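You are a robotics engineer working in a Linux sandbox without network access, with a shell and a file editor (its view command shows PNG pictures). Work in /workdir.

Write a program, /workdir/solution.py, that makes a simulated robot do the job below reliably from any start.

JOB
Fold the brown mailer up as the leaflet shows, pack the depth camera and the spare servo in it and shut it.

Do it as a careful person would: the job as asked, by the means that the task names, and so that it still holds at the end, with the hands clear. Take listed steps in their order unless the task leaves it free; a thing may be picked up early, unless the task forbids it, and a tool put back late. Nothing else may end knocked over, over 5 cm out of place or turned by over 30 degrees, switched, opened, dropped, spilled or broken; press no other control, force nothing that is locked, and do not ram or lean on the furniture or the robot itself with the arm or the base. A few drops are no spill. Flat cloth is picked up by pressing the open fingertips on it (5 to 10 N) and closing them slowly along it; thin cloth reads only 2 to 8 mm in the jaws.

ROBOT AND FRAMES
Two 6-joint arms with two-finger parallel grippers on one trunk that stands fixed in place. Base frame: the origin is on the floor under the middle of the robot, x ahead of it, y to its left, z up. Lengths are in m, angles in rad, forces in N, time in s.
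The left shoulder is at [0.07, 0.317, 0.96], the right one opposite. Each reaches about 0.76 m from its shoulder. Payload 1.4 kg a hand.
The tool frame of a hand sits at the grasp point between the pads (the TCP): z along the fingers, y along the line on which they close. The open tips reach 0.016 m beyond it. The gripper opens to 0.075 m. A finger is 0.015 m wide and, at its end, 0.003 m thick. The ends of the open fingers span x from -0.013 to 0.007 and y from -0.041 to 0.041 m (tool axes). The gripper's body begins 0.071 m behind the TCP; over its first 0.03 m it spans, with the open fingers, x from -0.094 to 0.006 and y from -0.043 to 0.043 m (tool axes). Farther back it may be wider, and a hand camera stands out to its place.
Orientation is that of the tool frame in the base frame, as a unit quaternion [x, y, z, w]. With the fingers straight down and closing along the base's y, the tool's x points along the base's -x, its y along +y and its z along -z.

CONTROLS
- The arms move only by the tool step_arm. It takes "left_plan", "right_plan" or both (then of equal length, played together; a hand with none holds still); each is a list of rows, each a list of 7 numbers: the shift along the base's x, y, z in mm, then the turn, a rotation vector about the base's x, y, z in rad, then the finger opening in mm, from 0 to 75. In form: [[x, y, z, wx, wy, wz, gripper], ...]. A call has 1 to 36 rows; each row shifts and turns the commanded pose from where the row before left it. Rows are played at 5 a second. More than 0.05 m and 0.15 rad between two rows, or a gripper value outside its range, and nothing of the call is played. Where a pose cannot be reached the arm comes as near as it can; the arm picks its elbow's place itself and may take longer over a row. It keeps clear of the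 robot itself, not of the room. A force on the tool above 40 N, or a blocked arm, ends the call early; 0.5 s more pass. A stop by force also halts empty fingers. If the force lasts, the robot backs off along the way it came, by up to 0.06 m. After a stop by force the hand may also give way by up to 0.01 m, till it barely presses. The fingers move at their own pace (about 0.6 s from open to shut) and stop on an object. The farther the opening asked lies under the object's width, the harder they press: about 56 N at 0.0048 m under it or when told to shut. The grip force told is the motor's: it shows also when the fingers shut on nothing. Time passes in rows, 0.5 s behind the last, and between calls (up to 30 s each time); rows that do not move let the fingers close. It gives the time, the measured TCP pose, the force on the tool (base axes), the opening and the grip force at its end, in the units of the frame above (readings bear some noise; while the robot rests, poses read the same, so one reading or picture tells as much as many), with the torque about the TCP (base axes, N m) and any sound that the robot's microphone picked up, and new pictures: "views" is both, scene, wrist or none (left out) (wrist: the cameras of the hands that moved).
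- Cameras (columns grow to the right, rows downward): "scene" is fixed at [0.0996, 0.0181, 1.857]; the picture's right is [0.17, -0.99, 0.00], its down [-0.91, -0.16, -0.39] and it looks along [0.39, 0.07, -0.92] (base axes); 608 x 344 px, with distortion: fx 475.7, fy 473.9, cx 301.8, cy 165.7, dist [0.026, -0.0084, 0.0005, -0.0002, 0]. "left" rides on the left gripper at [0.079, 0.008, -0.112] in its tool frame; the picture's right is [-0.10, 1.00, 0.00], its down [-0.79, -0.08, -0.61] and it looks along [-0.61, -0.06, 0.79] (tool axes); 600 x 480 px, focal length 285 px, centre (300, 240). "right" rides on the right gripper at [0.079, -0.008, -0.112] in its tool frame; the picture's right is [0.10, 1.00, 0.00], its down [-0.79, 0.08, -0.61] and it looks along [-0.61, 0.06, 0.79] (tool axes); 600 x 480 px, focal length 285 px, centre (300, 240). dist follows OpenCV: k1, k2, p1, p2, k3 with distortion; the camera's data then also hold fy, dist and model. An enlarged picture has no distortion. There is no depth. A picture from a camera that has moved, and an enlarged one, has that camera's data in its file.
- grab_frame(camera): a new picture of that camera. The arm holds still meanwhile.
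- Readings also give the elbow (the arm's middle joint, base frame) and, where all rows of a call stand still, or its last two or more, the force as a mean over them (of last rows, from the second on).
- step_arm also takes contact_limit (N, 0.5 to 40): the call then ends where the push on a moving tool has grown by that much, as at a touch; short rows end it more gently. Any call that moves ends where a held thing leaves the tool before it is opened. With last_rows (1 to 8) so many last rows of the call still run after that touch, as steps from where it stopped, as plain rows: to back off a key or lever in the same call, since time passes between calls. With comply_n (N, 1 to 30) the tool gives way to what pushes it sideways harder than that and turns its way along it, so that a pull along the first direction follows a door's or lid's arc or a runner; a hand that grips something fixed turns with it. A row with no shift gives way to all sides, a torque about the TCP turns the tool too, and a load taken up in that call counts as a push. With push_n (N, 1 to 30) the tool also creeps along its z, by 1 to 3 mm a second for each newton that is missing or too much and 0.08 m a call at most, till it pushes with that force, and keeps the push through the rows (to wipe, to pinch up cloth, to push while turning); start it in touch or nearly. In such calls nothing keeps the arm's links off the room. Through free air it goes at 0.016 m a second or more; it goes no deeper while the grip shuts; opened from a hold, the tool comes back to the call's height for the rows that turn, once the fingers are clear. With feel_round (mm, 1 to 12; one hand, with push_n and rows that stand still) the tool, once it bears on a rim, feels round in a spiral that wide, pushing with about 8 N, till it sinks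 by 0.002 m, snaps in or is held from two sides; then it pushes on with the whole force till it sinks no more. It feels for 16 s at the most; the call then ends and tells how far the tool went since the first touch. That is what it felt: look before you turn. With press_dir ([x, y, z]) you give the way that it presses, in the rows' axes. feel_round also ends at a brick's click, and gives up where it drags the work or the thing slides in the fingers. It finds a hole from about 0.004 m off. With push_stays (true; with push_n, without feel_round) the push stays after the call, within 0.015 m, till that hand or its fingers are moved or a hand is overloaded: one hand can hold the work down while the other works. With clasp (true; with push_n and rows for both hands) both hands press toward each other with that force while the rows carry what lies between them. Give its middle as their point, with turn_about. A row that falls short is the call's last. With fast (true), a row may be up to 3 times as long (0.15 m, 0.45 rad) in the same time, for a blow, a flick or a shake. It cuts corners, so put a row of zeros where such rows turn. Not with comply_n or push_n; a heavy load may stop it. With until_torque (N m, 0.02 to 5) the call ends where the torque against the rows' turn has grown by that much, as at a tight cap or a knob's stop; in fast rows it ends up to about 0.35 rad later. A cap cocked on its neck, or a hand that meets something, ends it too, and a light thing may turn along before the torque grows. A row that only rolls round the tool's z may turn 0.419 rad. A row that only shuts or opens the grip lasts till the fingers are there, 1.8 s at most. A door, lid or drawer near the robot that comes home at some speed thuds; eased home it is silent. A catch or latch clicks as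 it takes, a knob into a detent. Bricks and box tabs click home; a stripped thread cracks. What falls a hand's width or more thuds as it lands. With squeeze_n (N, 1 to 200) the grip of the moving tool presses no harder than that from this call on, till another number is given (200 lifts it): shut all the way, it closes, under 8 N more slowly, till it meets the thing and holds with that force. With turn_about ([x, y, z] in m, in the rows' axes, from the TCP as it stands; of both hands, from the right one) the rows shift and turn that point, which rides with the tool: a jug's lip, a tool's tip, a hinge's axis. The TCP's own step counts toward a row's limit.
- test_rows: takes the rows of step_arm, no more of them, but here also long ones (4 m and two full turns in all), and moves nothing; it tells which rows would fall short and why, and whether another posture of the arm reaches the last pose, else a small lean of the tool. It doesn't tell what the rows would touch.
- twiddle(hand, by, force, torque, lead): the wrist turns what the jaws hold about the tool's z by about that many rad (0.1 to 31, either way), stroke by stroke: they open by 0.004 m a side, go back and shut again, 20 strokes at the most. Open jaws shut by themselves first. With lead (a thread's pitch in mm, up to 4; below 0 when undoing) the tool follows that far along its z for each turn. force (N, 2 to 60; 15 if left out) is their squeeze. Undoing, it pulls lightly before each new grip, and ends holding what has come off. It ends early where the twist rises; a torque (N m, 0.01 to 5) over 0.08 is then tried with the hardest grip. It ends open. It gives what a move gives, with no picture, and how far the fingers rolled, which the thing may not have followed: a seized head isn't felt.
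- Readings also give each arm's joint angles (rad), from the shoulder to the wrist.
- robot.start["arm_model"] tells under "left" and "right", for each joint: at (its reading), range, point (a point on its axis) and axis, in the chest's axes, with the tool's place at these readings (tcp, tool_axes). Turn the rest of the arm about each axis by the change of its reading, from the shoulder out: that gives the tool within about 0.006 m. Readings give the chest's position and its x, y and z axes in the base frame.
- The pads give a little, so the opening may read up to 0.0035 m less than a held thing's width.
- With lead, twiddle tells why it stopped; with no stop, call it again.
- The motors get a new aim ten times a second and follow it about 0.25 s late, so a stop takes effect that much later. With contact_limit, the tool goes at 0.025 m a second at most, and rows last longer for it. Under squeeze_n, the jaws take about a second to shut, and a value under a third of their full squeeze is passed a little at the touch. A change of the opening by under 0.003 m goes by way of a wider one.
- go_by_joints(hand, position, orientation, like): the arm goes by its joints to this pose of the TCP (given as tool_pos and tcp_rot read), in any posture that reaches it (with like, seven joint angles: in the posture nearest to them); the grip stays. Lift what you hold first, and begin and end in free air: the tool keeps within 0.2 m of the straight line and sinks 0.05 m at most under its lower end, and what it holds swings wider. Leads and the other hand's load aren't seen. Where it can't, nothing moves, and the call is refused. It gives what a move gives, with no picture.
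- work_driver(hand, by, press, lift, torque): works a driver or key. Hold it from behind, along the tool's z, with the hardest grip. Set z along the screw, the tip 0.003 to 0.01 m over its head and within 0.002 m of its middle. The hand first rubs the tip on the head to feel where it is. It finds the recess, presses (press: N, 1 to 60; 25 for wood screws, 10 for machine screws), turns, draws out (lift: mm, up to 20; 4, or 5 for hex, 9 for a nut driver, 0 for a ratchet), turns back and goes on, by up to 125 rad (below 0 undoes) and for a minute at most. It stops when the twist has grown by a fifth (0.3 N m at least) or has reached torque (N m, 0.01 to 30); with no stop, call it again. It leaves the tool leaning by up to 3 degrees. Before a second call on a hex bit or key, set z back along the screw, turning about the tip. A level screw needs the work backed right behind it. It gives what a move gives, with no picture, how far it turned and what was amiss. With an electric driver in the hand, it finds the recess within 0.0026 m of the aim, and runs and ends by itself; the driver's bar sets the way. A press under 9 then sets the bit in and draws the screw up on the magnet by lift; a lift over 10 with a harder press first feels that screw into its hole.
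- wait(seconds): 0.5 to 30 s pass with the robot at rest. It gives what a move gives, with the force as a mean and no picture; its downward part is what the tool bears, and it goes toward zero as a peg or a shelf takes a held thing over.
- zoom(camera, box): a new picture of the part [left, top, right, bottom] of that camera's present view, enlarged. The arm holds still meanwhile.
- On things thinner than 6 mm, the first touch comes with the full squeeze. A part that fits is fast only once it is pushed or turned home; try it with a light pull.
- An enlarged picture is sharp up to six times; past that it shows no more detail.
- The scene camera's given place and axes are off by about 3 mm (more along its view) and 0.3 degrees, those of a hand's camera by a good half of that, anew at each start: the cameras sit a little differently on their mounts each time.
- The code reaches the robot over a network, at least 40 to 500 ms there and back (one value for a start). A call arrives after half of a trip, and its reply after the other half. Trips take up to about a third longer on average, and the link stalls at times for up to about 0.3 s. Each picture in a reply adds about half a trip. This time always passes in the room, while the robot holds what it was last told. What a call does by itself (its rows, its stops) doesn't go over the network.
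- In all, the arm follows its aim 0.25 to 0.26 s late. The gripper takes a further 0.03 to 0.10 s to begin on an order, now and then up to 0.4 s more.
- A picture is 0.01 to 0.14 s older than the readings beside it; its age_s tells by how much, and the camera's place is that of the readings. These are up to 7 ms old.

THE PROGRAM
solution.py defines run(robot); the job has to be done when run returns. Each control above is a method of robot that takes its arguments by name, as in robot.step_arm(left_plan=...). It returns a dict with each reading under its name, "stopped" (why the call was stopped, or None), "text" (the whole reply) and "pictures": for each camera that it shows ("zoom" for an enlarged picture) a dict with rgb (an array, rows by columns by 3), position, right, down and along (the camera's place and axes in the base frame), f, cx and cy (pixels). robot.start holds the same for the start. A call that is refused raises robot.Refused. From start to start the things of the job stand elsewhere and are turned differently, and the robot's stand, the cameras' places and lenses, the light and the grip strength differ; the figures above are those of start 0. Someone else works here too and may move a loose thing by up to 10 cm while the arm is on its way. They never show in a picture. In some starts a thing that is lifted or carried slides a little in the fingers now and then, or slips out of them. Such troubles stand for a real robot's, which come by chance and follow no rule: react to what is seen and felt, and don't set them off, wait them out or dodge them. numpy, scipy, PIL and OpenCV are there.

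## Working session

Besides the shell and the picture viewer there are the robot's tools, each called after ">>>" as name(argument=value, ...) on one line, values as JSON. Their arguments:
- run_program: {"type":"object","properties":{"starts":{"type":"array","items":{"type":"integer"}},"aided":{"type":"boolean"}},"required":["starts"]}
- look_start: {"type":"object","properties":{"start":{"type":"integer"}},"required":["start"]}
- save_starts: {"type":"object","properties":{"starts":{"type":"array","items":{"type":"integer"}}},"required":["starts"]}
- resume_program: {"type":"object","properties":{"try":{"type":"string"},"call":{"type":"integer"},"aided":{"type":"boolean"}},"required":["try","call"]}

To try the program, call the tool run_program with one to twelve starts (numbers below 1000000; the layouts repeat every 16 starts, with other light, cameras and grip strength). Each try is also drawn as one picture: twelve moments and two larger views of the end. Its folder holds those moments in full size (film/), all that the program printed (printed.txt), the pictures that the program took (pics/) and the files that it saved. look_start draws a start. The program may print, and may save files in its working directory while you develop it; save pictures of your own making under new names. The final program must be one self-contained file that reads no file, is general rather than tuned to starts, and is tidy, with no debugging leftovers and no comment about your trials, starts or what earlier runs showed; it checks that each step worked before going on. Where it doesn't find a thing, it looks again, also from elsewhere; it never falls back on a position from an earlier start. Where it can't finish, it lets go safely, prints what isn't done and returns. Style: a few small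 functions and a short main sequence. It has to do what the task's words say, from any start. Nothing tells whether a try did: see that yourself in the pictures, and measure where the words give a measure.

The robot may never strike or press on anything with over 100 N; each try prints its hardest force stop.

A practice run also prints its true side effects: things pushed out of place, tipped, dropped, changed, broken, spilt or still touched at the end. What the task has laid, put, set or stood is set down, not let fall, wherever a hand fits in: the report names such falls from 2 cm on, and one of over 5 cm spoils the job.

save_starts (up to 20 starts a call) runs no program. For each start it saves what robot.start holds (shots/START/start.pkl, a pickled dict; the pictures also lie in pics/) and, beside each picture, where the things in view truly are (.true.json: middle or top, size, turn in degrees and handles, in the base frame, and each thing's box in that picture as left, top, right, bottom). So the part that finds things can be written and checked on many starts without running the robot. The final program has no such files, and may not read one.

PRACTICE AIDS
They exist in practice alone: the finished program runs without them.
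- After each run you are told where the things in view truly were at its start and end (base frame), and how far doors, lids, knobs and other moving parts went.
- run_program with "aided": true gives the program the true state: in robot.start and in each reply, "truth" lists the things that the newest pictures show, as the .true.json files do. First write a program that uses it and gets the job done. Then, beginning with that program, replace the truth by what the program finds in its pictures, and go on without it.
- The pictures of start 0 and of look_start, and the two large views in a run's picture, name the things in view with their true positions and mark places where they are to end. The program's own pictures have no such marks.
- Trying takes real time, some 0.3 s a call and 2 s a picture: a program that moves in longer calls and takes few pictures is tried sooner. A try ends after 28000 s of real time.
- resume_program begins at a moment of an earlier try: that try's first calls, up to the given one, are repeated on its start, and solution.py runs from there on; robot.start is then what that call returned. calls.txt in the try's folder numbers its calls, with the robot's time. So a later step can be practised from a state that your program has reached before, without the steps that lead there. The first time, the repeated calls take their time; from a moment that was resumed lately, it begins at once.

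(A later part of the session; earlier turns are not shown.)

```bash
cd /workdir && cat src/a_math.py src/b_arm.py
```

```text
"""Folds the mailer, packs the depth camera and the servo, and shuts the lid.

Lengths are in mm and angles in degrees. Poses are 4 x 4 matrices.
"""
import cv2
import numpy as np
from scipy.optimize import least_squares
from scipy.spatial.transform import Rotation

X, Y, Z = np.eye(3)
inv = np.linalg.inv
norm = np.linalg.norm


class Failed(Exception):
    """A step could not be done."""


# ---------------------------------------------------------------- geometry

def sin(degrees):
    return np.sin(np.radians(degrees))


def cos(degrees):
    return np.cos(np.radians(degrees))


def heading(vector):
    return np.degrees(np.arctan2(vector[1], vector[0]))


def wrap(degrees, period=360):
    return (degrees + period / 2) % period - period / 2


def unit(vector):
    vector = np.asarray(vector, float)
    return vector / (norm(vector, axis=-1, keepdims=True) + 1e-12)


def pose(place=(0, 0, 0), rotation=np.eye(3)):
    result = np.eye(4)
    result[:3, :3], result[:3, 3] = rotation, place
    return result


def rotation(vector):
    """The rotation matrix of a rotation vector in degrees."""
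    return cv2.Rodrigues(np.radians(np.asarray(vector, float)))[0]


def turn(axis, degrees, about=(0, 0, 0)):
    matrix = rotation(unit(axis) * degrees)
    return pose(about - matrix @ about, matrix)


def nudge(six):
    """The pose made of three shifts and a rotation vector."""
    return pose(six[:3], rotation(six[3:]))


def difference(to, start):
    """The shift and the rotation vector that lead from one pose to another."""
    spin = Rotation.from_matrix(to[:3, :3] @ start[:3, :3].T).as_rotvec(degrees=True)
    return np.r_[to[:3, 3] - start[:3, 3], spin]


def moved(start, six):
    """The reverse of difference."""
    return pose(start[:3, 3] + six[:3], rotation(six[3:]) @ start[:3, :3])


def apply(transform, points):
    return np.asarray(points, float) @ transform[:3, :3].T + transform[:3, 3]


def axes(z, x):
    """The rotation whose z axis is z and whose x axis lies nearest to x."""
    z = unit(z)
    x = unit(x - z * (z @ x))
    return np.c_[x, np.cross(z, x), z]


# ---------------------------------------------------------------- arms

TIP = np.array([1.2, 0, 16])
JOINTS = [0, 1, 3, 4, 5, 6]
LINK_MASSES = (1.3, 0.9, 0.45, 0.35, 0.6)
SAG_PER_NM = np.array([0, 0.07, 0.13, 0.35, 0.35, 0])
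GIVE_PER_NM = np.array([0.17, 0.17, 0.17, 2.1, 3.2, 5.7])
# Usual size of an arm's errors: joint zeros, camera mount, arm mount.
ERROR_SPREAD = np.array([1, 1, 1, 2, 2, 2, 2, 1.5, 2, 0.2, 0.2, 0.2, 12, 12, 4, 0.6, 0.6, 0.6])


class Arm:
    """One arm: the model that the robot reports, and that model's errors as learnt from pictures."""

    def __init__(self, start, name):
        model = start["arm_model"][name]
        chest = np.array(start["chest position"]) * 1000
        self.name = name
        self.zero = np.degrees(model["at"])[JOINTS]
        self.range = np.degrees(model["range"])[JOINTS]
        self.points = np.array(model["point"])[JOINTS] * 1000 + chest
        self.axes = unit(np.array(model["axis"])[JOINTS])
        tool = np.array(model["tool_axes"])
        self.tool = pose(np.array(model["tcp"]) * 1000 + chest, axes(tool[2], tool[0]))
        self.error = np.zeros(len(ERROR_SPREAD))
        self.read(start)
        self.mount = inv(self.reading) @ camera_pose(start["pictures"][name])
        self.resync()
        self.grip = float(np.clip(self.opening, 0, 75))

    def read(self, reply):
        self.reading = pose(np.array(reply[self.name + "_tool_pos"]) * 1000,
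                            Rotation.from_quat(reply[self.name + "_tcp_rot"]).as_matrix())
        self.joints = self.solve(self.reading, np.degrees(reply[self.name + "_joint angles"])[JOINTS])
        self.force = np.array(reply.get(self.name + "_mean force", reply[self.name + "_wrist_force"]))
        self.opening = reply[self.name + "_opening"] * 1000

    def resync(self):
        """Take the measured pose as the commanded one, as the robot does after a stop."""
        self.command, self.aim_joints, self.aim = self.reading, self.joints, self.pose

    def chain(self, joints):
        """The tool's pose and each joint's point and axis at these joint angles."""
        frame, points, directions = np.eye(4), [], []
        for point, axis, angle in zip(self.points, self.axes, joints - self.zero):
            points.append(apply(frame, point))
            directions.append(frame[:3, :3] @ axis)
            frame = frame @ turn(axis, angle, point)
        return frame @ self.tool, np.array(points), np.array(directions)

    def solve(self, target, joints):
        """The joint angles, near the given ones, at which the model puts the tool at the target."""
        scale = np.r_[np.full(3, np.degrees(1 / 200)), np.ones(3)]
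        for _ in range(40):
            tool, points, directions = self.chain(joints)
            miss = difference(target, tool) * scale
            if abs(miss).max() < 0.005:
                break
            jacobian = np.r_[np.cross(directions, tool[:3, 3] - points).T / 200, directions.T]
            step = np.linalg.solve(jacobian.T @ jacobian + 1e-3 * np.eye(6), jacobian.T @ miss)
            joints = joints + step * min(1, 25 / abs(step).max())
        return joints

    def sag(self, joints):
        """How far the joints give under the arm's weight, which the motors don't see."""
        tool, points, directions = self.chain(joints)
        centres = [points[1:3].mean(0), points[2:4].mean(0), points[4], points[5], apply(tool, (-44, 0, -90))]
        torque = np.zeros(6)
        for link, (centre, mass) in enumerate(zip(centres, LINK_MASSES), 2):
            torque[:link] += mass * 9.81e-3 * (np.cross(Z, centre - points) * directions).sum(1)[:link]
        return torque * SAG_PER_NM

    def true_pose(self, joints, error):
        mounting = pose(self.points[0]) @ nudge(error[12:]) @ pose(-self.points[0])
        return mounting @ self.chain(joints + error[:6] + self.sag(joints))[0]

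    def true_camera(self, joints, error):
        return self.true_pose(joints, error) @ moved(self.mount, error[6:12])

    @property
    def pose(self):
        return self.true_pose(self.joints, self.error)

    def pushing(self, target, force, finger=0):
        """The aim at which the soft joints leave the tool at the target while its tips exert a force."""
        tool, points, directions = self.chain(self.solve(target, self.aim_joints))
        torque = np.cross(directions, apply(tool, TIP + finger * Y) - points) @ force / 1000
        give = torque * (GIVE_PER_NM + SAG_PER_NM)
        return moved(target, np.r_[np.radians(give) @ np.cross(directions, tool[:3, 3] - points), give @ directions])

    def row_to(self, target, grip):
        """The step_arm row that takes the true tool from its last aim to the target."""
        mounting = pose(self.points[0]) @ nudge(self.error[12:]) @ pose(-self.points[0])
        joints = self.solve(inv(mounting) @ target, self.aim_joints) - self.error[:6]
        joints = joints - self.sag(joints)
        command = self.chain(joints)[0]
        step = difference(command, self.command)
        self.command, self.aim_joints, self.aim, self.grip = command, joints, target, grip
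        return [*map(float, step[:3]), *map(float, np.radians(step[3:])), float(grip)]


class Rig:
    """Both arms and the cameras."""

    def __init__(self, robot):
        self.robot = robot
        self.left, self.right = self.arms = Arm(robot.start, "left"), Arm(robot.start, "right")

    def arm(self, side):
        return self.right if side > 0 else self.left

    def move(self, paths, speed=30, spin=7, rest=0, **options):
        """Lead the arms along their paths, side by side; tell whether they got to the end.

        A path is a list of poses, each alone or paired with a finger opening.
        speed and spin are the largest shift and turn of a row; rest adds rows that stand still.
        """
        rows = {arm: [] for arm in paths}
        last = {arm: (arm.aim, arm.grip) for arm in paths}
        for index in range(max(map(len, paths.values()))):
            stops = {arm: path[min(index, len(path) - 1)] for arm, path in paths.items()}
            stops = {arm: stop if isinstance(stop, tuple) else (stop, last[arm][1]) for arm, stop in stops.items()}
            steps = {arm: difference(stops[arm][0], last[arm][0]) for arm in paths}
            count = max(int(max(norm(step[:3]) / speed, norm(step[3:]) / spin) + 0.999) or 1 for step in steps.values())
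            for arm, (start, grip) in last.items():
                rows[arm] += [(moved(start, steps[arm] * part), grip + (stops[arm][1] - grip) * part)
                              for part in np.arange(1, count + 1) / count]
            last = stops
        for arm in paths:
            rows[arm] += [last[arm]] * rest
        return all(self.play({arm: rows[arm][first:first + 36] for arm in paths}, options)
                   for first in range(0, max(map(len, rows.values())), 36))

    def play(self, rows, options):
        plans = {arm.name + "_plan": [arm.row_to(*row) for row in rows[arm]] for arm in rows}
        self.reply = self.robot.step_arm(**plans, **options)
        for arm in self.arms:
            arm.read(self.reply)
        if self.reply["stopped"] or "out of reach" in self.reply["text"]:
            for arm in rows:
                arm.resync()
            return False
        return True

    def look(self, arm):
        picture = self.robot.grab_frame(camera=arm.name)["pictures"][arm.name]
        return View(picture, arm.true_camera(arm.joints, arm.error))
```

```bash
cd /workdir && cat src/c_model.py src/d_vision.py src/e_hands.py
```

```text
# ---------------------------------------------------------------- the mailer

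TABLE = 740
CARD = 3


def die_cut():
    """The panels of the flat blank: parent, a point of the crease, the way away from it, outline.

    The origin is the middle of the floor panel; y leads to the lid and x to the right.
    Panels that come in pairs are named (name, side), with side -1 for left and 1 for right.
    """
    def both(half):
        return half + [(-x, y) for x, y in half[::-1] if x]

    panels = {
        "floor": (None, None, None, both([(83.3, -51.5), (83.3, 51.5)])),
        "front": ("floor", -51.5 * Y, -Y, both([(0, -101), (6, -103), (10.5, -111.8), (80, -111.8), (80, -51.5)])),
        "back": ("floor", 51.5 * Y, Y, both([(80, 51.5), (80, 112.5)])),
        "lid": ("back", 112.5 * Y, Y, both([(72.5, 112.5), (72.5, 212.9)])),
        "flap": ("lid", 212.9 * Y, Y,
                 both([(67.2, 212.9), (67.2, 244), (66, 251.5), (61.3, 258.7), (54, 264), (45, 266)])),
    }
    ear = [(80, 54.5), (122.5, 54.5), (126.5, 58.5), (126.5, 94), (102, 108.5), (80, 110)]
    pairs = {
        "front ear": ("front", 80, [(x, -y) for x, y in ear[::-1]]),
        "back ear": ("back", 80, ear),
        "outer": ("floor", 83.3, [(83.3, -52.7), (144.2, -52.7), (144.2, 52.7), (83.3, 52.7)]),
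        "top": ("outer", 144.2, [(144.2, -48.6), (151, -48.3), (151, 48.3), (144.2, 48.6)]),
        "inner": ("top", 151, [(151, -48.3), (209, -45.3), (209, -10), (212, -9), (212, 9), (209, 10),
                               (209, 45.3), (151, 48.3)]),
        "wing": ("lid", 71.7, [(72.5, 115), (80, 116), (87, 119), (97, 125), (107.5, 135), (116, 145.5),
                               (123.3, 157), (123.3, 186.5), (72.5, 204.5)]),
    }
    for side in (-1, 1):
        for name, (parent, crease, outline) in pairs.items():
            panels[name, side] = (parent if parent in panels else (parent, side), side * crease * X, side * X,
                                  [(side * x, y) for x, y in outline][::side])
    return panels


PANELS = die_cut()
NAMES = list(PANELS)
MAP_ORIGIN = np.array([-220, -120])


def panel_maps():
    """For each panel a map of the flat blank, two pixels to the mm, that marks where it lies."""
    maps = np.zeros((len(PANELS), 800, 880), np.uint8)
    for image, (_, _, _, outline) in zip(maps, PANELS.values()):
        cv2.fillPoly(image, [np.round((np.array(outline) - MAP_ORIGIN) * 2).astype(np.int32)], 1)
    return maps.astype(bool)


def rim_points():
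    """Points along all panels' outlines: the panel's number, the point, the way out of the panel."""
    rim = []
    for number, (_, _, _, outline) in enumerate(PANELS.values()):
        corners = np.c_[outline, np.zeros(len(outline))]
        for start, end in zip(corners, np.roll(corners, -1, 0)):
            length, along = norm(end - start), unit(end - start)
            if length > 11:
                rim += [(number, start + along * way, np.cross(along, Z))
                        for way in np.linspace(2.5, length - 2.5, int(length / 4))]
    return [np.array(column) for column in zip(*rim)]


PANEL_MAPS = panel_maps()
RIM_PANEL, RIM_POINT, RIM_OUTWARD = rim_points()


class Mailer:
    """Where the mailer lies and how far each panel is folded."""

    def __init__(self, place, folds=()):
        self.pose = place
        self.folds = {**dict.fromkeys(NAMES[1:], 0.0), **dict(folds)}

    def folded(self, folds):
        return Mailer(self.pose, {**self.folds, **folds})

    def frames(self):
        """For each panel, the pose that takes points of the flat blank to where they are now."""
        frames = {"floor": self.pose}
        for name in NAMES[1:]:
            parent, crease, away, _ = PANELS[name]
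            frames[name] = frames[parent] @ turn((away[1], -away[0], 0), self.folds[name], crease + Z * CARD / 2)
        return frames

    def cover(self):
        """Points spread over all panels, just inside their rims."""
        frames = np.array(list(self.frames().values()))[RIM_PANEL]
        return (np.einsum("nij,nj->ni", frames[:, :3, :3], RIM_POINT - 3 * RIM_OUTWARD) + frames[:, :3, 3])[::5]

    def first_hit(self, origin, rays):
        """The number of the panel that each ray meets first, or -1."""
        hit, nearest = np.full(len(rays), -1), np.full(len(rays), np.inf)
        for number, frame in enumerate(self.frames().values()):
            start, along = apply(inv(frame), origin), rays @ frame[:3, :3]
            for face in (0, CARD):
                distance = (face - start[2]) / (along[:, 2] + 1e-12)
                spot = (start[:2] + along[:, :2] * distance[:, None] - MAP_ORIGIN) * 2 + 0.5
                column, row = np.clip(spot, 0, (879, 799)).astype(int).T
                met = PANEL_MAPS[number, row, column] & (distance > 0) & (distance < nearest)
                hit[met], nearest[met] = number, distance[met]
        return hit


# ---------------------------------------------------------------- seeing

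def camera_pose(picture):
    return pose(np.array(picture["position"]) * 1000, axes(picture["along"], np.array(picture["right"])))


class View:
    """A picture with its camera's pose. warmth is about 1 on card, -1 on the table and 0 on grey."""

    def __init__(self, picture, place=None):
        self.pose = camera_pose(picture) if place is None else place
        self.focal = np.array([picture["f"], picture.get("fy", picture["f"])])
        self.centre = np.array([picture["cx"], picture["cy"]]) - 0.5
        self.bend = np.array(picture.get("dist", (0, 0)))[:2]
        self.rgb = cv2.GaussianBlur(picture["rgb"].astype(np.float32), (0, 0), 0.7)
        self.size = np.array(self.rgb.shape[1::-1])
        red, _, blue = cv2.split(cv2.GaussianBlur(self.rgb, (0, 0), 0.8))
        hue = (red - blue) / (red + blue + 20)
        warm, cold = hue[hue > 0.1], hue[hue < -0.08]
        cast = (np.median(warm) + np.median(cold)) / 2 if min(len(warm), len(cold)) > 2000 else 0.015
        self.warmth = ((hue - cast) / 0.17).astype(np.float32)

    def project(self, points, place=None):
        local = apply(inv(self.pose if place is None else place), points)
        flat = local[..., :2] / np.maximum(local[..., 2:], 1)
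        square = np.minimum((flat ** 2).sum(-1, keepdims=True), 1)
        return flat * (1 + self.bend[0] * square + self.bend[1] * square ** 2) * self.focal + self.centre

    def rays(self, pixels):
        flat = (np.asarray(pixels, float) - self.centre) / self.focal
        square = np.minimum((flat ** 2).sum(-1, keepdims=True), 1)
        flat = flat / (1 + self.bend[0] * square + self.bend[1] * square ** 2)
        return unit(np.concatenate([flat, np.ones_like(square)], -1) @ self.pose[:3, :3].T)

    def shows(self, pixels, margin=4):
        return ((pixels > margin) & (pixels < self.size - 1 - margin)).all(-1)


def sample(image, pixels):
    pixels = pixels.astype(np.float32)
    return cv2.remap(image, pixels[..., 0], pixels[..., 1], cv2.INTER_LINEAR)


class Outline:
    """Those points of the mailer's rims that should stand against the table, and where a picture has them."""

    def __init__(self, view, mailer, reach):
        self.view, eye = view, view.pose[:3, 3]
        frames = np.array(list(mailer.frames().values()))
        upper = np.array([apply(inv(frame), eye)[2] > CARD / 2 for frame in frames])
        self.panel, self.point = RIM_PANEL, RIM_POINT + np.outer(upper[RIM_PANEL], Z * CARD)
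        pixel = view.project(self.places(frames))
        along = unit(view.project(self.places(frames, np.cross(Z, RIM_OUTWARD))) - pixel)
        normal = np.c_[along[:, 1], -along[:, 0]]
        normal *= np.sign(((view.project(self.places(frames, RIM_OUTWARD)) - pixel) * normal).sum(1))[:, None]
        other_face = view.project(self.places(frames, np.outer(1 - 2 * upper[RIM_PANEL], Z * CARD)))
        cut = np.clip(((other_face - pixel) * normal).sum(1), 0, 15)
        free = (view.shows(pixel) & (mailer.first_hit(eye, view.rays(pixel - 3 * normal)) == self.panel)
                & (mailer.first_hit(eye, view.rays(pixel + (cut + 5)[:, None] * normal)) < 0))
        self.expected = self.panel[free]
        offset, found = self.search(pixel, normal, cut, reach)
        kept = free & found
        self.panel, self.point, self.normal = self.panel[kept], self.point[kept], normal[kept]
        self.pixel = (pixel + normal * offset[:, None])[kept]

    def places(self, frames, offset=0):
        frames = frames[self.panel]
        return np.einsum("nij,nj->ni", frames[:, :3, :3], self.point + offset) + frames[:, :3, 3]

    def search(self, pixel, normal, cut, reach):
        """Along each normal, the step from card to the table or to the dark cut edge before it."""
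        steps = np.arange(-reach - 1, reach + 1.1, 0.5)
        line = pixel[:, None] + normal[:, None] * steps[:, None]
        red, _, blue = np.moveaxis(sample(self.view.rgb, line), -1, 0)
        fall = -np.gradient(np.where(cut[:, None] > 1.5, red, 1.5 * (red - blue)), axis=1)
        fits = ((sample(self.view.warmth, line - 2.5 * normal[:, None]) > 0.4)
                & (sample(self.view.warmth, line + (cut + 4)[:, None, None] * normal[:, None]) < -0.45))
        best = (fall * fits)[:, 1:-1].argmax(1) + 1
        before, peak, after = (fall[np.arange(len(best)), best + shift] for shift in (-1, 0, 1))
        fine = np.clip((before - after) / np.minimum(2 * (before - 2 * peak + after), -1e-6), -1, 1)
        return steps[best] + fine / 2, (peak > 3) & fits[np.arange(len(best)), best]

    def misses(self, frames, place=None):
        return ((self.view.project(self.places(frames), place) - self.pixel) * self.normal).sum(1)


def locate_camera(view, mailer):
    """Correct a view's pose by the mailer's outline; give the covariance of the result, or None."""
    start, frames, change = view.pose, np.array(list(mailer.frames().values())), np.zeros(6)
    for reach in (40, 25, 15, 8, 5, 4):
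        outline = Outline(view, mailer, reach)
        if len(outline.panel) < 30:
            return None
        fit = least_squares(lambda six: np.r_[outline.misses(frames, moved(start, six)), six[:3] / 30, six[3:] / 10],
                            change, loss="cauchy", f_scale=reach / 8)
        change, view.pose = fit.x, moved(start, fit.x)
    return inv(fit.jac.T @ fit.jac) if np.median(abs(fit.fun)) < 0.4 else None


def learn_errors(arm, sightings):
    """Fit the arm's errors to sightings: joint angles, the camera's true pose and its covariance."""
    play = np.diag([0.5, 0.5, 0.5, 0.12, 0.12, 0.12]) ** 2
    weights = [inv(np.linalg.cholesky(covariance + play)) for _, _, covariance in sightings]

    def misses(error):
        return np.concatenate([error / ERROR_SPREAD] + [weight @ difference(arm.true_camera(joints, error), seen)
                                                        for (joints, seen, _), weight in zip(sightings, weights)])

    arm.error = least_squares(misses, arm.error, x_scale=ERROR_SPREAD, loss="soft_l1", f_scale=2.5).x
    arm.aim = arm.true_pose(arm.aim_joints, arm.error)


def refit(mailer, views, loose=(), reaches=(25, 12, 6, 4)):
    """The mailer moved on the table, and its loose panels turned, to match the pictures."""
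    def changed(change):
        return Mailer(mailer.pose @ nudge([*change[:2], 0, 0, 0, change[2]]), mailer.folds).folded(
            {name: mailer.folds[name] + angle for name, angle in zip(loose, change[3:])})

    def misses(change):
        frames = np.array(list(changed(change).frames().values()))
        return np.concatenate([change / 15] + [outline.misses(frames) for outline in outlines])

    change = np.zeros(3 + len(loose))
    for reach in reaches:
        outlines = [Outline(view, changed(change), reach) for view in views]
        change = least_squares(misses, change, loss="cauchy", f_scale=reach / 6).x
    return changed(change)


def seek(mailer, views, shift, spin):
    """The mailer moved by up to shift and turned by up to spin, so that it covers card and no table."""
    for shift, spin, step in ((shift, spin, 15), (15, 6, 5)):
        line = np.arange(-shift, shift + 1, step)
        shifts = np.stack(np.meshgrid(line, line, [0]), -1).reshape(-1, 3)
        turns = [turn(Z, angle, mailer.pose[:3, 3]) for angle in np.arange(-spin, spin + 1, step / 2.5)]
        points = mailer.cover()
        scores = np.array([sum(sample(view.warmth, view.project(apply(turned, points) + shifts[:, None]))
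                               .clip(-0.7, 0.5).sum(1) for view in views) for turned in turns])
        best_turn, best_shift = np.unravel_index(scores.argmax(), scores.shape)
        mailer = Mailer(pose(shifts[best_shift]) @ turns[best_turn] @ mailer.pose, mailer.folds)
    return mailer


# ---------------------------------------------------------------- placing the hands

def facing(azimuth, tilt, roll=0):
    """Fingers tilted from straight down toward an azimuth. Without roll, the hand's camera trails."""
    ahead = np.array([cos(azimuth), sin(azimuth), 0])
    return axes(ahead * sin(tilt) - Z * cos(tilt), -ahead * cos(tilt) - Z * sin(tilt)) @ rotation(Z * roll)


def tip_at(place, attitude, finger=0):
    """The tool's pose with the middle of the tips, or a tip that far along the jaws' line, at a place."""
    return pose(place, attitude) @ pose(-TIP - finger * Y)


def touching(folds, panel, spot, attitude, gap=0):
    """The tool's pose with the shut fingertips on a panel's outer face, at a spot of the flat blank."""
    frame = Mailer(np.eye(4), folds).frames()[panel]
    corner = abs(frame[:3, 2] @ attitude) @ (5.2, 2, 0)
    return tip_at(apply(frame, (*spot, -corner - gap)), attitude)


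def mirrored(tool, side):
    """A tool pose meant for the right side, as it is for the given side."""
    return np.diag([side, 1, 1, 1]) @ tool @ np.diag([1, side, 1, 1])


def raised(tool, height):
    return pose(Z * height) @ tool


def drawn_back(tool, distance):
    return tool @ pose(-Z * distance)
```

```bash
cd /workdir && cat src/y_dev.py tools/build.py tools/last.sh tools/lib.py tools/plan.py
```

```text
# ================= DEV ONLY
import pickle,copy,traceback
np.set_printoptions(precision=1,suppress=True,linewidth=200)
def log(*a):
    with open('log.txt','a') as f: print(*a,file=f)
SHORT={'left lid wing':'Lw','right lid wing':'Rw','lid':'lid','tuck flap':'flap','back wall':'B','front wall':'F','left back ear':'LB','right back ear':'RB','left front ear':'LF','right front ear':'RF','left outer wall':'Lo','right outer wall':'Ro','left wall top':'Lt','right wall top':'Rt','left inner wall':'Li','right inner wall':'Ri'}
LONG={'lid':'lid','flap':'flap','B':'back','F':'front',**{a+k:(n,s) for a,s in(('L',-1),('R',1)) for k,n in dict(w='wing',B='back ear',F='front ear',o='outer',t='top',i='inner').items()}}
def tbox(r):
    t=[x for x in r['truth'] if x['name']=='brown mailer'][0]
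    return pose([t['centre'][0]*1000,t['centre'][1]*1000,740])@turn(Z,t['yaw'])
def tang(r): return {SHORT[x['name'][13:]]:round(x['now'],1) for x in r.get('truth',[]) if 'now' in x and x['name'][13:] in SHORT}
class Proxy:
    def __init__(s,robot,n=0): s.robot=robot;s.start=s.last=robot.start;s.n=n;s.Refused=robot.Refused;s.rec=[];s.mech=[];s.time=robot.start.get('time',0)
    def __getattr__(s,k):
        def f(**kw):
            s.n+=1;r=getattr(s.robot,k)(**kw);s.last=r;s.time=r.get('time',s.time)
            ex=[l for l in r['text'].split('\n') if l and not any(k in l for k in('tool_pos','tcp_rot','force:','moment','opening','joint angles','elbow','chest','time:','joints allow','stops so far'))]
            if ex and k not in('zoom','grab_frame'):log(s.n,'!!',' '.join(ex)[:230])
            return r
        return f
class G: pass
def tmailer(): return Mailer(tbox(G.p.last),{LONG[k]:v for k,v in tang(G.p.last).items()})
def st(tag,B,*arms,at=(1,0,16)):
    r=G.p.last;t=[x for x in r.get('truth',[]) if x['name']=='brown mailer']
    o=[G.p.n,tag]
    for a in arms:o+=[a.name[0],apply(inv(B)@a.pose,at),'F',(a.force@B[:3,:3]).round().astype(int),'g%.1f'%a.opening]
    if t:
        d=difference(tbox(r),B);o+=['| d(%.0f %.0f %.0f) z%d t%d'%(*(d[:3]@B[:3,:3])[:2],d[5],t[0]['centre'][2]*1000-741,t[0]['tilt'])]
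    log(*o,' '.join(f'{k}={v}' for k,v in sorted(tang(r).items()) if abs(v)>.9))
def snap(B,at=(0,0,30),r=170):
    c=G.scene;u=c.project(apply(B,at));d=r*c.focal[0]/norm(apply(B,at)-c.pose[:3,3])
    box=np.r_[u-[d,d*.57],u+[d,d*.57]].round().astype(int).clip(0,[608,344,608,344])
    G.p.zoom(camera='scene',box=box.tolist());log(G.p.n,'snap')
_look=Rig.look
def look(self,arm):
    pic=self.robot.grab_frame(camera=arm.name)["pictures"][arm.name];P=arm.true_camera(arm.joints,arm.error)
    G.p.rec.append(dict(n=G.p.n,pic=pic,pose=P,arm=arm.name,joints=arm.joints,tool=arm.pose,opening=arm.opening,truth=G.p.last.get('truth',[])))
    return View(pic,P)
Rig.look=look
_play=Rig.play
def play(self,rows,options):
    ok=_play(self,rows,options)
    for a in rows:G.p.mech.append(dict(n=G.p.n,arm=a.name,q=a.joints,qc=a.aim_joints,F=np.array(self.reply[a.name+'_wrist_force']),M=np.array(self.reply[a.name+'_moment']),ok=ok))
    return ok
Rig.play=play
def checkpoint(name,rig,**state):
    rig.move({rig.left:[rig.left.aim]})
    pickle.dump(dict(n=G.p.n,arms=[a.__dict__ for a in rig.arms],scene=G.scenepic,state={k:('M',v.pose,v.folds) if isinstance(v,Mailer) else v for k,v in state.items()}),open('ck_%s.pkl'%name,'wb'));log(G.p.n,'== CK',name,'t=%.0f'%G.p.time)
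def run(robot):
    ck=pickle.loads(bytes.fromhex(RESUME)) if RESUME else None
    G.p=Proxy(robot,ck['n'] if ck else 0)
    G.scenepic=ck['scene'] if ck else {**robot.start['pictures']['scene'],'rgb':np.zeros((4,4,3),np.uint8)}
    G.scene=View(G.scenepic)
    if ck:
        rig=Rig.__new__(Rig);rig.robot=G.p;rig.left,rig.right=rig.arms=Arm.__new__(Arm),Arm.__new__(Arm)
        for a,d in zip(rig.arms,ck['arms']):a.__dict__=d
    else: rig=Rig(G.p)
    try: experiment(rig,STAGE,**({k:Mailer(*v[1:]) if isinstance(v,tuple) else v for k,v in ck['state'].items()} if ck else {}))
    except Exception: log(traceback.format_exc()[-900:]);print('EXC')
    finally: pickle.dump(G.p.mech,open('mech.pkl','wb'));pickle.dump(G.p.rec,open('rec.pkl','wb'));log('end t=%.0f'%G.p.time)
def hand(B,p,z,x,at=(1,0,16)): return B@pose(p,axes(z,np.array(x,float)))@pose(-np.array(at,float))
def see(rig,M,loose=(),arms=None):
    V=[rig.look(a) for a in arms or rig.arms];M=refit(seek(M,V,60,48),V,loose)
    t=tmailer();log('   see',M.pose[:2,3],'%.1f'%heading(M.pose[:,0]),'true',t.pose[:2,3],'%.0f'%heading(t.pose[:,0]),*['%s %.1f/%.1f'%(n,M.folds[n],t.folds[n]) for n in loose]);return M
#!/usr/bin/env python3
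"""build.py EXP [RUN STAGE]"""
import sys,glob,pickle,re
os_=__import__('os');os_.chdir('/workdir')
src=''.join(open(f).read() for f in sorted(glob.glob('src/[a-y]_*.py')))+open(f'exp/{sys.argv[1]}.py').read()
if len(sys.argv)>2:
    run=glob.glob(f'runs/{sys.argv[2]}')[0];b=open(f'{run}/ck_{sys.argv[3]}.pkl','rb').read()
    print('resume',run[5:],'call',pickle.loads(b)['n']);src+=f'\nSTAGE={sys.argv[3]!r}\nRESUME={b.hex()!r}\n'
else: src+='\nSTAGE=None\nRESUME=None\n'
compile(src,'s','exec');open('solution.py','w').write(src)
cd /workdir; for d in $(ls -d runs/* | tail -${1:-1}); do echo "## $d"; cut -c1-${2:-220} $d/log.txt; done
import sys,pickle,glob,os,json
for _f in sorted(glob.glob('/workdir/src/[a-x]_*.py')):exec(compile(open(_f).read(),_f,'exec'))
np.set_printoptions(precision=1,suppress=True,linewidth=200)
def tbox(r):
    t=[x for x in r['truth'] if x['name']=='brown mailer'][0]
    return pose([t['centre'][0]*1000,t['centre'][1]*1000,740])@turn(Z,t['yaw'])
def load(p): return pickle.load(open(p,'rb'))
def grid(I,cols,out='v/a.png',scale=1):
    h=max(i.shape[0] for i in I);w=max(i.shape[1] for i in I);M=np.zeros((h*-(-len(I)//cols),w*cols,3),np.uint8)
    for k,i in enumerate(I):M[k//cols*h:k//cols*h+i.shape[0],k%cols*w:k%cols*w+i.shape[1]]=np.clip(i,0,255)
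    if scale!=1:M=cv2.resize(M,None,fx=scale,fy=scale,interpolation=cv2.INTER_AREA)
    cv2.imwrite('/workdir/'+out,M[:,:,::-1])
exec(open('/workdir/tools/lib.py').read())
from scipy.spatial import cKDTree
DT=np.array([cv2.distanceTransform((~m).astype('u1'),cv2.DIST_L2,5)/2 for m in PANEL_MAPS])
def boxpts(lo,hi,s=9):
    g=np.stack(np.meshgrid(*[np.linspace(a,b,max(2,int((b-a)/s)+2)) for a,b in zip(lo,hi)]),-1).reshape(-1,3)
    return g[((g==lo)|(g==hi)).any(1)]
_C={}
def cloud(g):
    g=round(g)
    if g not in _C:
        P=[]
        for z in np.arange(16,-61,-4):
            x0=np.interp(-z,[-16,0,20,37,44,49],[-4,-20,-38,-58,-75,-93]);t=np.interp(-z,[-15,0,15,28,48],[2,4,7.5,13,24])
            for x in np.linspace(x0,6.5,int((6.5-x0)/9)+2):
                for y in(g/2,g/2+t):P+=[(x,y,z),(x,-y,z)]
        P=[np.array(P),boxpts((-94,-43,-100),(6,43,-62),12),boxpts((0,-10,-128),(76,10,-112),12),boxpts((72,-20,-135),(98,20,-105),12)]
        P+=[np.array([(-44+r*cos(a),r*sin(a),z) for z,r in((-115,30),(-130,30),(-145,38),(-165,42),(-185,38),(-200,20)) for a in range(0,360,24)])]
        _C[g]=np.vstack(P)
    return _C[g]
def ori(az,tilt,roll=0):
    """fingers point toward azimuth az (box frame), tilt from vertical; roll 0: camera on the low/back side"""
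    return axes([cos(az)*sin(tilt),sin(az)*sin(tilt),-cos(tilt)],np.array([-cos(az)*cos(tilt),-sin(az)*cos(tilt),-sin(tilt)]))@rotation(Z*roll)
def H(p,R,at=(1,0,16)): return pose(p,R)@pose(-np.array(at,float))
def BOX(x0,y0=0,yaw=-90): return pose([x0,y0,740])@turn(Z,yaw)
def ik(T,side):
    """side -1 left. returns margins dict and arm points"""
    W=apply(T,(-44,0,-166));b=np.array([60,-side*300,960]);e=unit((W-b)*[1,1,0]);z=T[:3,2];l=np.cross(Z,e)
    u=unit(z-l*(z@l));p3=W-74*u;s=b+20*e;d=norm(p3-s)
    el=np.degrees(np.arctan2((p3-s)[2],(p3-s)@e));dd=min(d,515.9)
    up=el+np.degrees(np.arccos((264**2+dd**2-252**2)/(2*264*dd)));p2=s+264*(e*cos(up)+Z*sin(up))
    fe=np.degrees(np.arctan2((p3-p2)[2],(p3-p2)@e));j4=wrap(fe-np.degrees(np.arctan2(u[2],u@e))-13.8)
    a4=np.cross(u,l);j6=np.degrees(np.arctan2(np.cross(-a4,T[:3,0])@-z,-a4@T[:3,0]));j5=np.degrees(np.arcsin(z@l))
    pts=np.array([p2+(p3-p2)*t for t in np.linspace(0,1,8)]+[p3+a4*45,W+a4*55,W])
    return dict(reach=(505-d)/2,j4=88-abs(j4),j5=78-abs(j5),j6=118-abs(j6)),pts,(j4,j5,j6)
def pdist(M,P,names=None):
    out={}
    for i,(n,f) in enumerate(M.frames().items() if isinstance(M,Mailer) else M):
        q=(P-f[:3,3])@f[:3,:3];s=(q[:,:2]-MAP_ORIGIN)*2+.5;c=np.clip(s,0,(879,799))
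        out[n]=np.hypot(DT[i,c[:,1].astype(int),c[:,0].astype(int)]+norm(s-c,axis=1)/2,np.maximum(abs(q[:,2]-1.5)-1.5,0))
    return out
def margins(key,boxes,leaf=None):
    """key: (frames, {side:(T_box,grip,{panel:tiplen})})"""
    F,hands=key;m={};C={}
    def put(k,v): m[k]=min(m.get(k,1e9),v)
    for s,(T,g,touch) in hands.items():
        c=cloud(g);P=C[s]=apply(T,c);depth=16-c[:,2];h='LR'[s>0]
        scale=np.clip(depth/50,.35,1)
        for n,d in pdist(F,P).items():put(h+str(n).replace("'",'').replace(' ',''),((d-1)/scale)[depth>=abs(touch.get(n,0))].min())
        for n,f in F:
            if n==next(iter(touch),0) and g<5:put(h+'face',np.degrees(np.arcsin(-np.sign(touch[n])*f[:3,2]@T[:3,2]))+3)
        put(h+'table',(P[:,2]/scale)[depth>=30].min())
    for B in boxes:
        A={}
        for s,(T,g,touch) in hands.items():
            r,pts,_=ik(B@T,s);h='LR'[s>0];W=apply(B,C[s][::3]);A[s]=np.vstack([W,pts]),np.r_[np.zeros(len(W)),np.full(len(pts),36)]
            for k,v in r.items():put(h+k,v)
            P,R=A[s];put(h+'body',(np.hypot(np.maximum(P[:,0]-150,0),np.maximum(P[:,2]-880,0))-R).min()-5)
            if leaf:put(h+'leaf',(np.hypot(np.maximum(B[0,3]+leaf-P[:,0],0),np.maximum(P[:,2]-960,0))-R).min())
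        if len(A)==2:put('arms',(norm(A[1][0][:,None]-A[-1][0],axis=2)-A[1][1][:,None]-A[-1][1]).min()-15)
    return m
def FR(folds): return list(Mailer(np.eye(4),folds).frames().items())
def worst(keys,boxes,leaf=None,cut=-1e9):
    m={}
    for i,k in enumerate(keys):
        for n,v in margins(k,boxes,leaf).items():
            if v<m.get(n,(1e9,))[0]:m[n]=(v,i)
        if min(m.values())[0]<cut:break
    return sorted((v,n,i) for n,(v,i) in m.items())
def fmt(w,n=5): return ' '.join('%s@%d=%.0f'%(k,i,v) for v,k,i in w[:n])
def search(make,lo,hi,boxes,leaf=None,n=300,top=3,seed=0,it=120):
    rng=np.random.default_rng(seed);lo,hi=np.array(lo,float),np.array(hi,float)
    def f(x,cut=-1e9):
        w=worst(make(*x),boxes,leaf,cut);return -3*np.log(sum(np.exp(-v/3) for v,_,_ in w)),w
    R=[];cut=-1e9
    for _ in range(n):
        x=rng.uniform(lo,hi);R.append((*f(x,cut),x));R=sorted(R,key=lambda r:-r[0])[:top]
        if len(R)==top:cut=R[-1][0]
    for s,w,x in R:
        for k in range(it):
            y=np.clip(x+rng.normal(size=len(x))*(hi-lo)*.08*(1-k/it*.85)*(rng.random(len(x))<.6),lo,hi);s2,w2=f(y,s)
            if s2>s:s,w,x=s2,w2,y
        print(x.round(),fmt(w,6))
def draw(key,eye=(150,-600,400),size=420,B=None):
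    F,hands=key;eye=np.array(eye,float);C=inv(pose(eye,axes(np.array([0,20,70])-eye,np.cross(np.array([0,20,70])-eye,Z+1e-3*Y))));im=np.full((size,size,3),(120,150,190),np.uint8);items=[]
    pj=lambda P:(lambda q:(q[:,:2]/q[:,2:]*size*1.45+size/2,q[:,2]))(apply(C,P))
    for i,(n,f) in enumerate(F):
        r,c=np.nonzero(PANEL_MAPS[i,::3,::3]);u,d=pj(apply(f,np.c_[c*1.5+MAP_ORIGIN[0],r*1.5+MAP_ORIGIN[1],0*r+1.5]))
        e=cv2.erode(PANEL_MAPS[i,::3,::3].astype('u1'),np.ones((3,3)))[r,c]
        items.append((u,d,np.outer(.4+.6*e,np.array([230,190,140])*(.65+.35*abs(f[:3,2]@unit([.3,.5,.8]))))))
    for s,(T,g,_) in hands.items():
        u,d=pj(apply(T,cloud(g)));items.append((u,d,np.tile([200,0,0] if s>0 else [0,90,0],(len(d),1))))
    u,d,c=map(np.concatenate,zip(*items));o=np.argsort(-d);u=u[o].astype(int).clip(0,size-2)
    u=(u[:,None]+np.array([(0,0),(0,1),(1,0),(1,1)])).reshape(-1,2);im[u[:,1],u[:,0]]=np.repeat(c[o],4,0)
    return im
def on(folds,panel,p): return apply(Mailer(np.eye(4),folds).frames()[panel],p)
```

```bash
cd /workdir && cat exp/cal.py exp/e2.py exp/e3.py exp/e4.py exp/e5.py
```

```text
def survey_poses(arm,B,n):
    rng=np.random.default_rng(1);sg=1 if arm.name=='left' else -1;out=[]
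    while len(out)<n:
        p=np.array([B[0,3]+rng.uniform(-50,90),B[1,3]+sg*rng.uniform(120,170),rng.uniform(800,870)])
        az=-sg*rng.uniform(20,120);t=rng.uniform(0,55)
        T=pose(p,axes([cos(az)*sin(t),sin(az)*sin(t),-cos(t)],np.array([-cos(az),-sin(az),0])))@turn(Z,rng.uniform(-100,100))
        q=arm.solve(T,arm.zero)
        if abs(difference(arm.chain(q)[0],T)).max()<.1 and (q>arm.range[:,0]+9).all() and (q<arm.range[:,1]-9).all() and q[2]>55 and apply(T,[-44,0,-200])[0]>220:out.append((q[5],T))
    return [T for _,T in sorted(out,key=lambda a:a[0])]
def experiment(rig,stage):
    M=Mailer(tbox(rig.robot.start));S={a:[] for a in rig.arms}
    P={a:survey_poses(a,M.pose,9) for a in rig.arms}
    for i in range(9):
        rig.move({a:[(P[a][i],75)] for a in rig.arms},speed=45,spin=8,rest=3)
        for a in rig.arms:
            v=rig.look(a);c=locate_camera(v,M)
            if c is not None:S[a].append((a.joints,v.pose,c))
    for a in rig.arms:learn_errors(a,S[a]);log(len(S[a]),a.error)
    D=axes(-Z,-X)
    rig.move({rig.left:[pose([330,250,880],D)],rig.right:[pose([330,-250,880],D)]},rest=2)
    checkpoint('cal',rig,B=M.pose)
def see(rig,M,loose=(),arms=None):
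    V=[rig.look(a) for a in arms or rig.arms];M=refit(seek(M,V,60,48),V,loose)
    t=tmailer();log('   see',M.pose[:2,3],'%.1f'%heading(M.pose[:,0]),'true',t.pose[:2,3],'%.0f'%heading(t.pose[:,0]),*['%s %.1f/%.1f'%(n,M.folds[n],t.folds[n]) for n in loose]);return M
def drag(rig,M,goal):
    mid=np.array([0,40,3])
    for k in range(3):
        d=wrap(heading(goal[:,0])-heading(M.pose[:,0]));c=apply(M.pose,mid);sh=apply(goal,mid)-c
        if abs(d)<4 and norm(sh)<12:break
        d=np.clip(d,-50,50)
        P=lambda s,t,h:tip_at(c+sh*t+rotation(Z*d*(t-.5))@(-s*95*Y)+Z*h,facing(s*35,13))
        def Q(s,t,mu):
            v=unit(P(s,t+.01,0)[:3,3]-P(s,t,0)[:3,3]);return rig.arm(s).pushing(P(s,t,0),7*(mu*v-Z))
        rig.move({rig.arm(s):[(P(s,0,50),0),P(s,0,6)] for s in(-1,1)},rest=1)
        rig.move({rig.arm(s):[Q(s,0,0)] for s in(-1,1)},speed=3,rest=1);st('press',pose(Z*740),*rig.arms)
        for ts in((.1,.2,.3,.4,.5),(.6,.7,.8,.9,1)):
            rig.move({rig.arm(s):[Q(s,t,.5) for t in ts] for s in(-1,1)},speed=12);st('drag',pose(Z*740),*rig.arms)
        log('   want',*[apply(P(s,1,0),TIP) for s in(-1,1)])
        rig.move({rig.arm(s):[P(s,1,0),P(s,1,4),P(s,1,90)] for s in(-1,1)},rest=3)
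        M=see(rig,Mailer(pose(sh)@turn(Z,d,c)@M.pose))
    return M
def pinch(rig,M,side,near,c,d,width,sq,press,top=40,lean=5):
    a=rig.arm(side);R=facing(180,lean);s=-np.sign(R[:,1]@d);B=M.pose
    def P(h,roll,g):
        p=np.array([*c,3+h]);return B@mirrored(turn(np.cross(d,Z),roll,p)@tip_at(p,R,s*g/2),near)
    def S(t): st(t+' A%s'%apply(inv(B)@a.pose,(1,near*s*a.opening/2,16)),B,a,at=(1,-near*s*a.opening/2,16))
    rig.move({a:[(P(60,-2,74),74),P(5,-2,74)]},rest=2);snap(B);S('above')
    rig.move({a:[P(-1.5,-2,74)]},speed=3,rest=2);S('touch')
    rig.move({a:[(P(-1.5,-2,width),width-2)]},rest=5,squeeze_n=sq);S('close')
    rig.move({a:[P(-press,-2,width)]},speed=3,rest=1);S('press')
    rig.move({a:[(P(-press,-2,width),45)]},rest=4);S('sq')
    for rr in((1,4,8,12),(16,20,25),(30,35,top)):
        rig.move({a:[P(-press-r*.2,r,width) for r in rr]},rest=0);S('roll%d'%rr[-1])
    rig.move({a:[(a.aim,75)]},rest=2)
    rig.move({a:[P(0,top,70),P(10,top,70),P(70,10,75)]},rest=3,squeeze_n=200);S('up')
def experiment(rig,stage,B=None,M=None):
    near=1
    if stage=='cal':
        M=drag(rig,Mailer(B),pose([390,85*near,740])@turn(Z,180))
        rig.move({rig.arm(s):[(tip_at([350,-s*230+40,860],facing(s*70,15)),75)] for s in(-1,1)},rest=3);M=see(rig,M)
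        checkpoint('B',rig,M=M)
    pinch(rig,M,-near,near,(-22,-44),-Y,67.8,16,8)
    rig.move({rig.arm(s):[(tip_at([350,-s*230+40,860],facing(s*70,15)),75)] for s in(-1,1)},rest=3);M=see(rig,M.folded({'front':15}),['front'])
    pinch(rig,M,near,near,(0,203),Y,63,14,8)
    rig.move({rig.arm(s):[(tip_at([350,-s*230+40,860],facing(s*70,15)),75)] for s in(-1,1)},rest=3);M=see(rig,M.folded({'flap':15}),['front','flap'])
    checkpoint('pinched',rig,M=M)
def pinch(rig,M,side,near,c,d,width,sq,press,top=40,lean=5):
    a=rig.arm(side);R=facing(180,lean);s=-np.sign(R[:,1]@d);B=M.pose
    def P(h,roll,g,F=0):
        p=np.array([*c,3+h]);return a.pushing(B@mirrored(turn(np.cross(d,Z),roll,p)@tip_at(p,R,s*g/2),near),-F*Z,near*s*g/2)
    def S(t): st(t+' A%s'%apply(inv(B)@a.pose,(1,near*s*a.opening/2,16)),B,a,at=(1,-near*s*a.opening/2,16))
    rig.move({a:[(P(60,-2,74),74),P(5,-2,74)]},rest=2);snap(B)
    rig.move({a:[P(-2,-2.5,74)]},speed=3,rest=2);S('touch')
    rig.move({a:[(P(-2,-2.5,width),width-1)]},rest=4,squeeze_n=sq);S('close')
    rig.move({a:[P(-1,-2.8,width,press)]},speed=3,rest=1);S('press')
    rig.move({a:[(a.aim,45)]},rest=3);S('sq')
    for rr in((1,4,8,12),(16,20,25),(30,35,top)):
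        rig.move({a:[P(-1,r,width,press) for r in rr]},rest=0);S('roll%d'%rr[-1])
    rig.move({a:[(a.aim,75)]},rest=2)
    rig.move({a:[P(0,top,70),P(10,top,70),P(70,10,75)]},speed=15,rest=3,squeeze_n=200);S('up')
def experiment(rig,stage,B=None,M=None):
    near=1;L,R=rig.arms
    if stage=='pinched':
        pinch(rig,M,-near,near,(-22,-44),-Y,67.8,12,20)
        rig.move({rig.arm(s):[(tip_at([350,-s*230+40,860],facing(s*70,15)),0)] for s in(-1,1)},rest=3);M=see(rig,M.folded({'front':15}),['front'])
        checkpoint('p2',rig,M=M)
    B=M.pose;A=facing(270,57,90);Hd=B@tip_at((0,15,4),facing(90,45,-90))
    rig.move({L:[raised(Hd,60),raised(Hd,4)],R:[B@tip_at((0,285,50),A),B@tip_at((0,280,3.5),A)]},rest=2);snap(B,(0,60,60),260)
    rig.move({L:[Hd,L.pushing(Hd,-12*Z)],R:[B@tip_at((0,270,3.5),A),B@tip_at((0,252,3.5),A)]},speed=5,rest=2);st('in',B,L,R)
    f=lambda th:{'back':th,'flap':17+min(th,12)*.4,'lid':min(th*.8,10)}
    for th in(5,15,30,45,60,75,90,100):
        rig.move({R:[B@touching(f(t),'flap',(0,253),A) for t in(th-5,th)]},speed=15);st('b%d'%th,B,R)
    rig.move({R:[B@touching({'back':t,'flap':17},'flap',(0,253),A,g) for t,g in((100,0),(90,0),(80,0),(70,0),(60,0),(50,3),(40,8))]},speed=25,rest=2);st('rel',B,L,R);snap(B,(0,60,60),260)
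    checkpoint('b1',rig,M=M)
def experiment(rig,stage,B=None,M=None):
    L,R=rig.arms;B=M.pose
    Hd=B@tip_at((0,-10,4),facing(90,47,-90));H0=B@tip_at((0,15,4),facing(90,45,-90))
    P=lambda t,g=0:B@touching({'back':t},'lid',(0,125),facing(270,np.interp(t,[45,90,130,170],[82,55,35,25]),90),g)
    rig.move({L:[H0,raised(H0,10)]},speed=8)
    for top,t0 in((160,45),(174,80)):
        rig.move({L:[raised(Hd,30),raised(Hd,4)],R:[P(t0,8)@pose(-Z*70),P(t0,8)]},rest=1)
        rig.move({L:[Hd,L.pushing(Hd,-14*Z)]},speed=5,rest=1);st('in',B,L,R)
        for ts in(range(t0,100,10),(105,115,128)):
            rig.move({R:[P(t,-3) for t in ts]},speed=15);st('b%d'%ts[-1],B,R)
        snap(B,(0,0,60),220)
        rig.move({L:[Hd,pose(B[:3,:3]@(0,-10,5))@Hd,pose(B[:3,:3]@(0,-110,35))@Hd,pose(B[:3,:3]@(0,-200,40))@Hd]},speed=20);st('off',B,R)
        for ts in((135,142,150),(155,top)):
            rig.move({R:[P(t) for t in ts]},speed=10,rest=1);st('b%d'%ts[-1],B,R)
        rig.move({R:[P(t) for t in range(top-10,110,-10)]+[P(105,3),P(90,8),P(70,10)]},speed=20,rest=2);st('rel',B,R)
        rig.robot.wait(seconds=8);st('wait',B,R)
    rig.look(L);snap(B,(0,0,60),220)
    checkpoint('b2',rig,M=M)
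def experiment(rig,stage,B=None,M=None):
    L,R=rig.arms;B=M.pose@pose([0,2,0])
    Hd=B@tip_at((0,-15,4),facing(90,47,-90));H0=B@tip_at((0,13,4),facing(90,45,-90))
    P=lambda t,g=0,y=125:B@touching({'back':t},'lid',(0,y),facing(270,np.interp(t,[45,90,130,170],[82,55,35,25]),90),g)
    rig.move({L:[H0,raised(H0,10)]},speed=8)
    rig.move({L:[raised(Hd,10),raised(Hd,4)],R:[P(45,8)@pose(-Z*70),P(45,8)]},rest=1)
    rig.move({L:[Hd,L.pushing(Hd,-14*Z)]},speed=5,rest=1);st('in',B,L,R)
    for top,t0,w,y in((128,45,0,125),(128,60,20,106),(128,60,0,106),(128,60,0,106)):
        rig.move({R:[P(t,-3 if t>t0 else 6,y) for t in [*range(t0,top,10),top]]},speed=15);st('b%d'%top,B,R)
        if w:rig.robot.wait(seconds=w);st('wait',B,R)
        rig.move({R:[P(t,0,y) for t in range(top-10,70,-10)]+[P(55,5,y)]},speed=20,rest=2);st('rel',B,R)
    rig.move({R:[P(t,-3,y) for t in [*range(60,top,10),132]]},speed=15)
    rig.move({L:[Hd,pose(B[:3,:3]@(0,-10,5))@Hd,pose(B[:3,:3]@(0,-110,35))@Hd,pose(B[:3,:3]@(0,-200,40))@Hd]},speed=20);st('off',B,R)
    for t,F in((140,6),(145,12),(150,18),(155,24)):
        rig.move({R:[R.pushing(P(t,0,y),-F*Z)]},speed=4,rest=1);st('b%d'%t,B,R)
    snap(B,(0,0,60),220)
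    rig.move({R:[P(t,0,y) for t in range(140,70,-10)]+[P(55,5,y)]},speed=20,rest=2);st('rel',B,R)
    checkpoint('b2',rig,M=M)
```

View /workdir/start0/pics/000_scene.png

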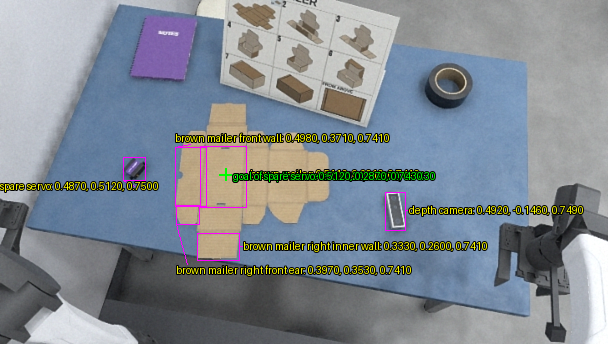

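```bash
cd /workdir && tools/last.sh 1; ls runs/021_start11 runs/021_start11/pics v pics old| head -120
```

```text
## runs/021_start11
115 in l [  1.4 -15.9   0.7] F [-2 -3 16] g0.0 r [  0.9 110.5  42.2] F [-3  1 -4] g0.0 | d(0 1 0) z0 t0 B=43.5 F=14.9 flap=18.9
116 b128 r [ 0.8  2.1 64.9] F [7 3 2] g0.0 | d(0 1 0) z0 t0 B=127.0 F=14.9 flap=18.7 lid=1.9
117 rel r [-0.  99.4 57.3] F [ 4 -1  3] g0.0 | d(0 1 0) z0 t0 B=58.8 F=14.9 flap=18.5 lid=1.1
118 b128 r [-0.7 14.1 49.7] F [6 3 3] g0.0 | d(0 1 0) z0 t0 B=127.0 F=14.9 flap=18.5
119 wait r [-0.7 14.1 49.7] F [6 3 3] g0.0 | d(1 0 0) z0 t0 B=127.7 F=14.9 flap=18.5
120 rel r [ 0.  89.3 42.7] F [1 0 2] g0.0 | d(1 0 0) z0 t0 B=72.8 F=14.9 flap=18.4
121 b128 r [ 0.1 14.1 49.3] F [6 3 3] g0.0 | d(1 0 0) z0 t0 B=127.3 F=14.9 flap=18.4
122 rel r [-0.3 89.  42.6] F [0 0 2] g0.0 | d(1 0 0) z0 t0 B=72.8 F=14.9 flap=18.4
123 b128 r [-0.1 13.9 49.2] F [6 2 3] g0.0 | d(1 0 0) z0 t0 B=127.7 F=14.9 flap=18.4
124 rel r [-0.3 89.  42.1] F [3 0 3] g0.0 | d(1 0 0) z0 t0 B=72.8 F=14.9 flap=18.4
126 off r [ 0.6 11.2 46.5] F [4 2 4] g0.0 | d(1 0 0) z0 t0 B=131.4 F=14.9 flap=18.3
127 b140 r [ 0.9 12.1 36.9] F [5 3 6] g0.0 | d(1 0 0) z0 t0 B=136.9 F=14.9 LB=-2.1 RB=-2.0 flap=18.3
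128 b145 r [ 1.7  9.6 30.8] F [-2  3 13] g0.0 | d(1 0 0) z0 t0 B=141.9 F=14.9 LB=-9.3 RB=-9.3 flap=18.3
129 b150 r [ 3.3  7.1 25. ] F [-2  6 23] g0.0 | d(1 0 0) z0 t0 B=147.1 F=14.9 LB=-21.4 RB=-21.4 flap=18.3
130 b155 r [ 6.7  6.5 16.1] F [-4  6 29] g0.0 | d(1 0 0) z0 t0 B=151.3 F=14.9 LB=-33.9 RB=-33.9 flap=18.3
131 snap
132 rel r [ 0.8 88.4 43.1] F [4 0 3] g0.0 | d(2 0 0) z0 t0 B=87.2 F=14.9 LB=-17.4 RB=-17.4 flap=18.3
133 == CK b2 t=252
end t=252
old:
base.py
bot0.py
e1.py

pics:

runs/021_start11:
calls.txt
ck_b2.pkl
film
film.png
log.txt
mech.pkl
pics
printed.txt
rec.pkl
solution.py

runs/021_start11/pics:
165_zoom.json
165_zoom.png

v:
a.png
b.png
rect_raw.png
```

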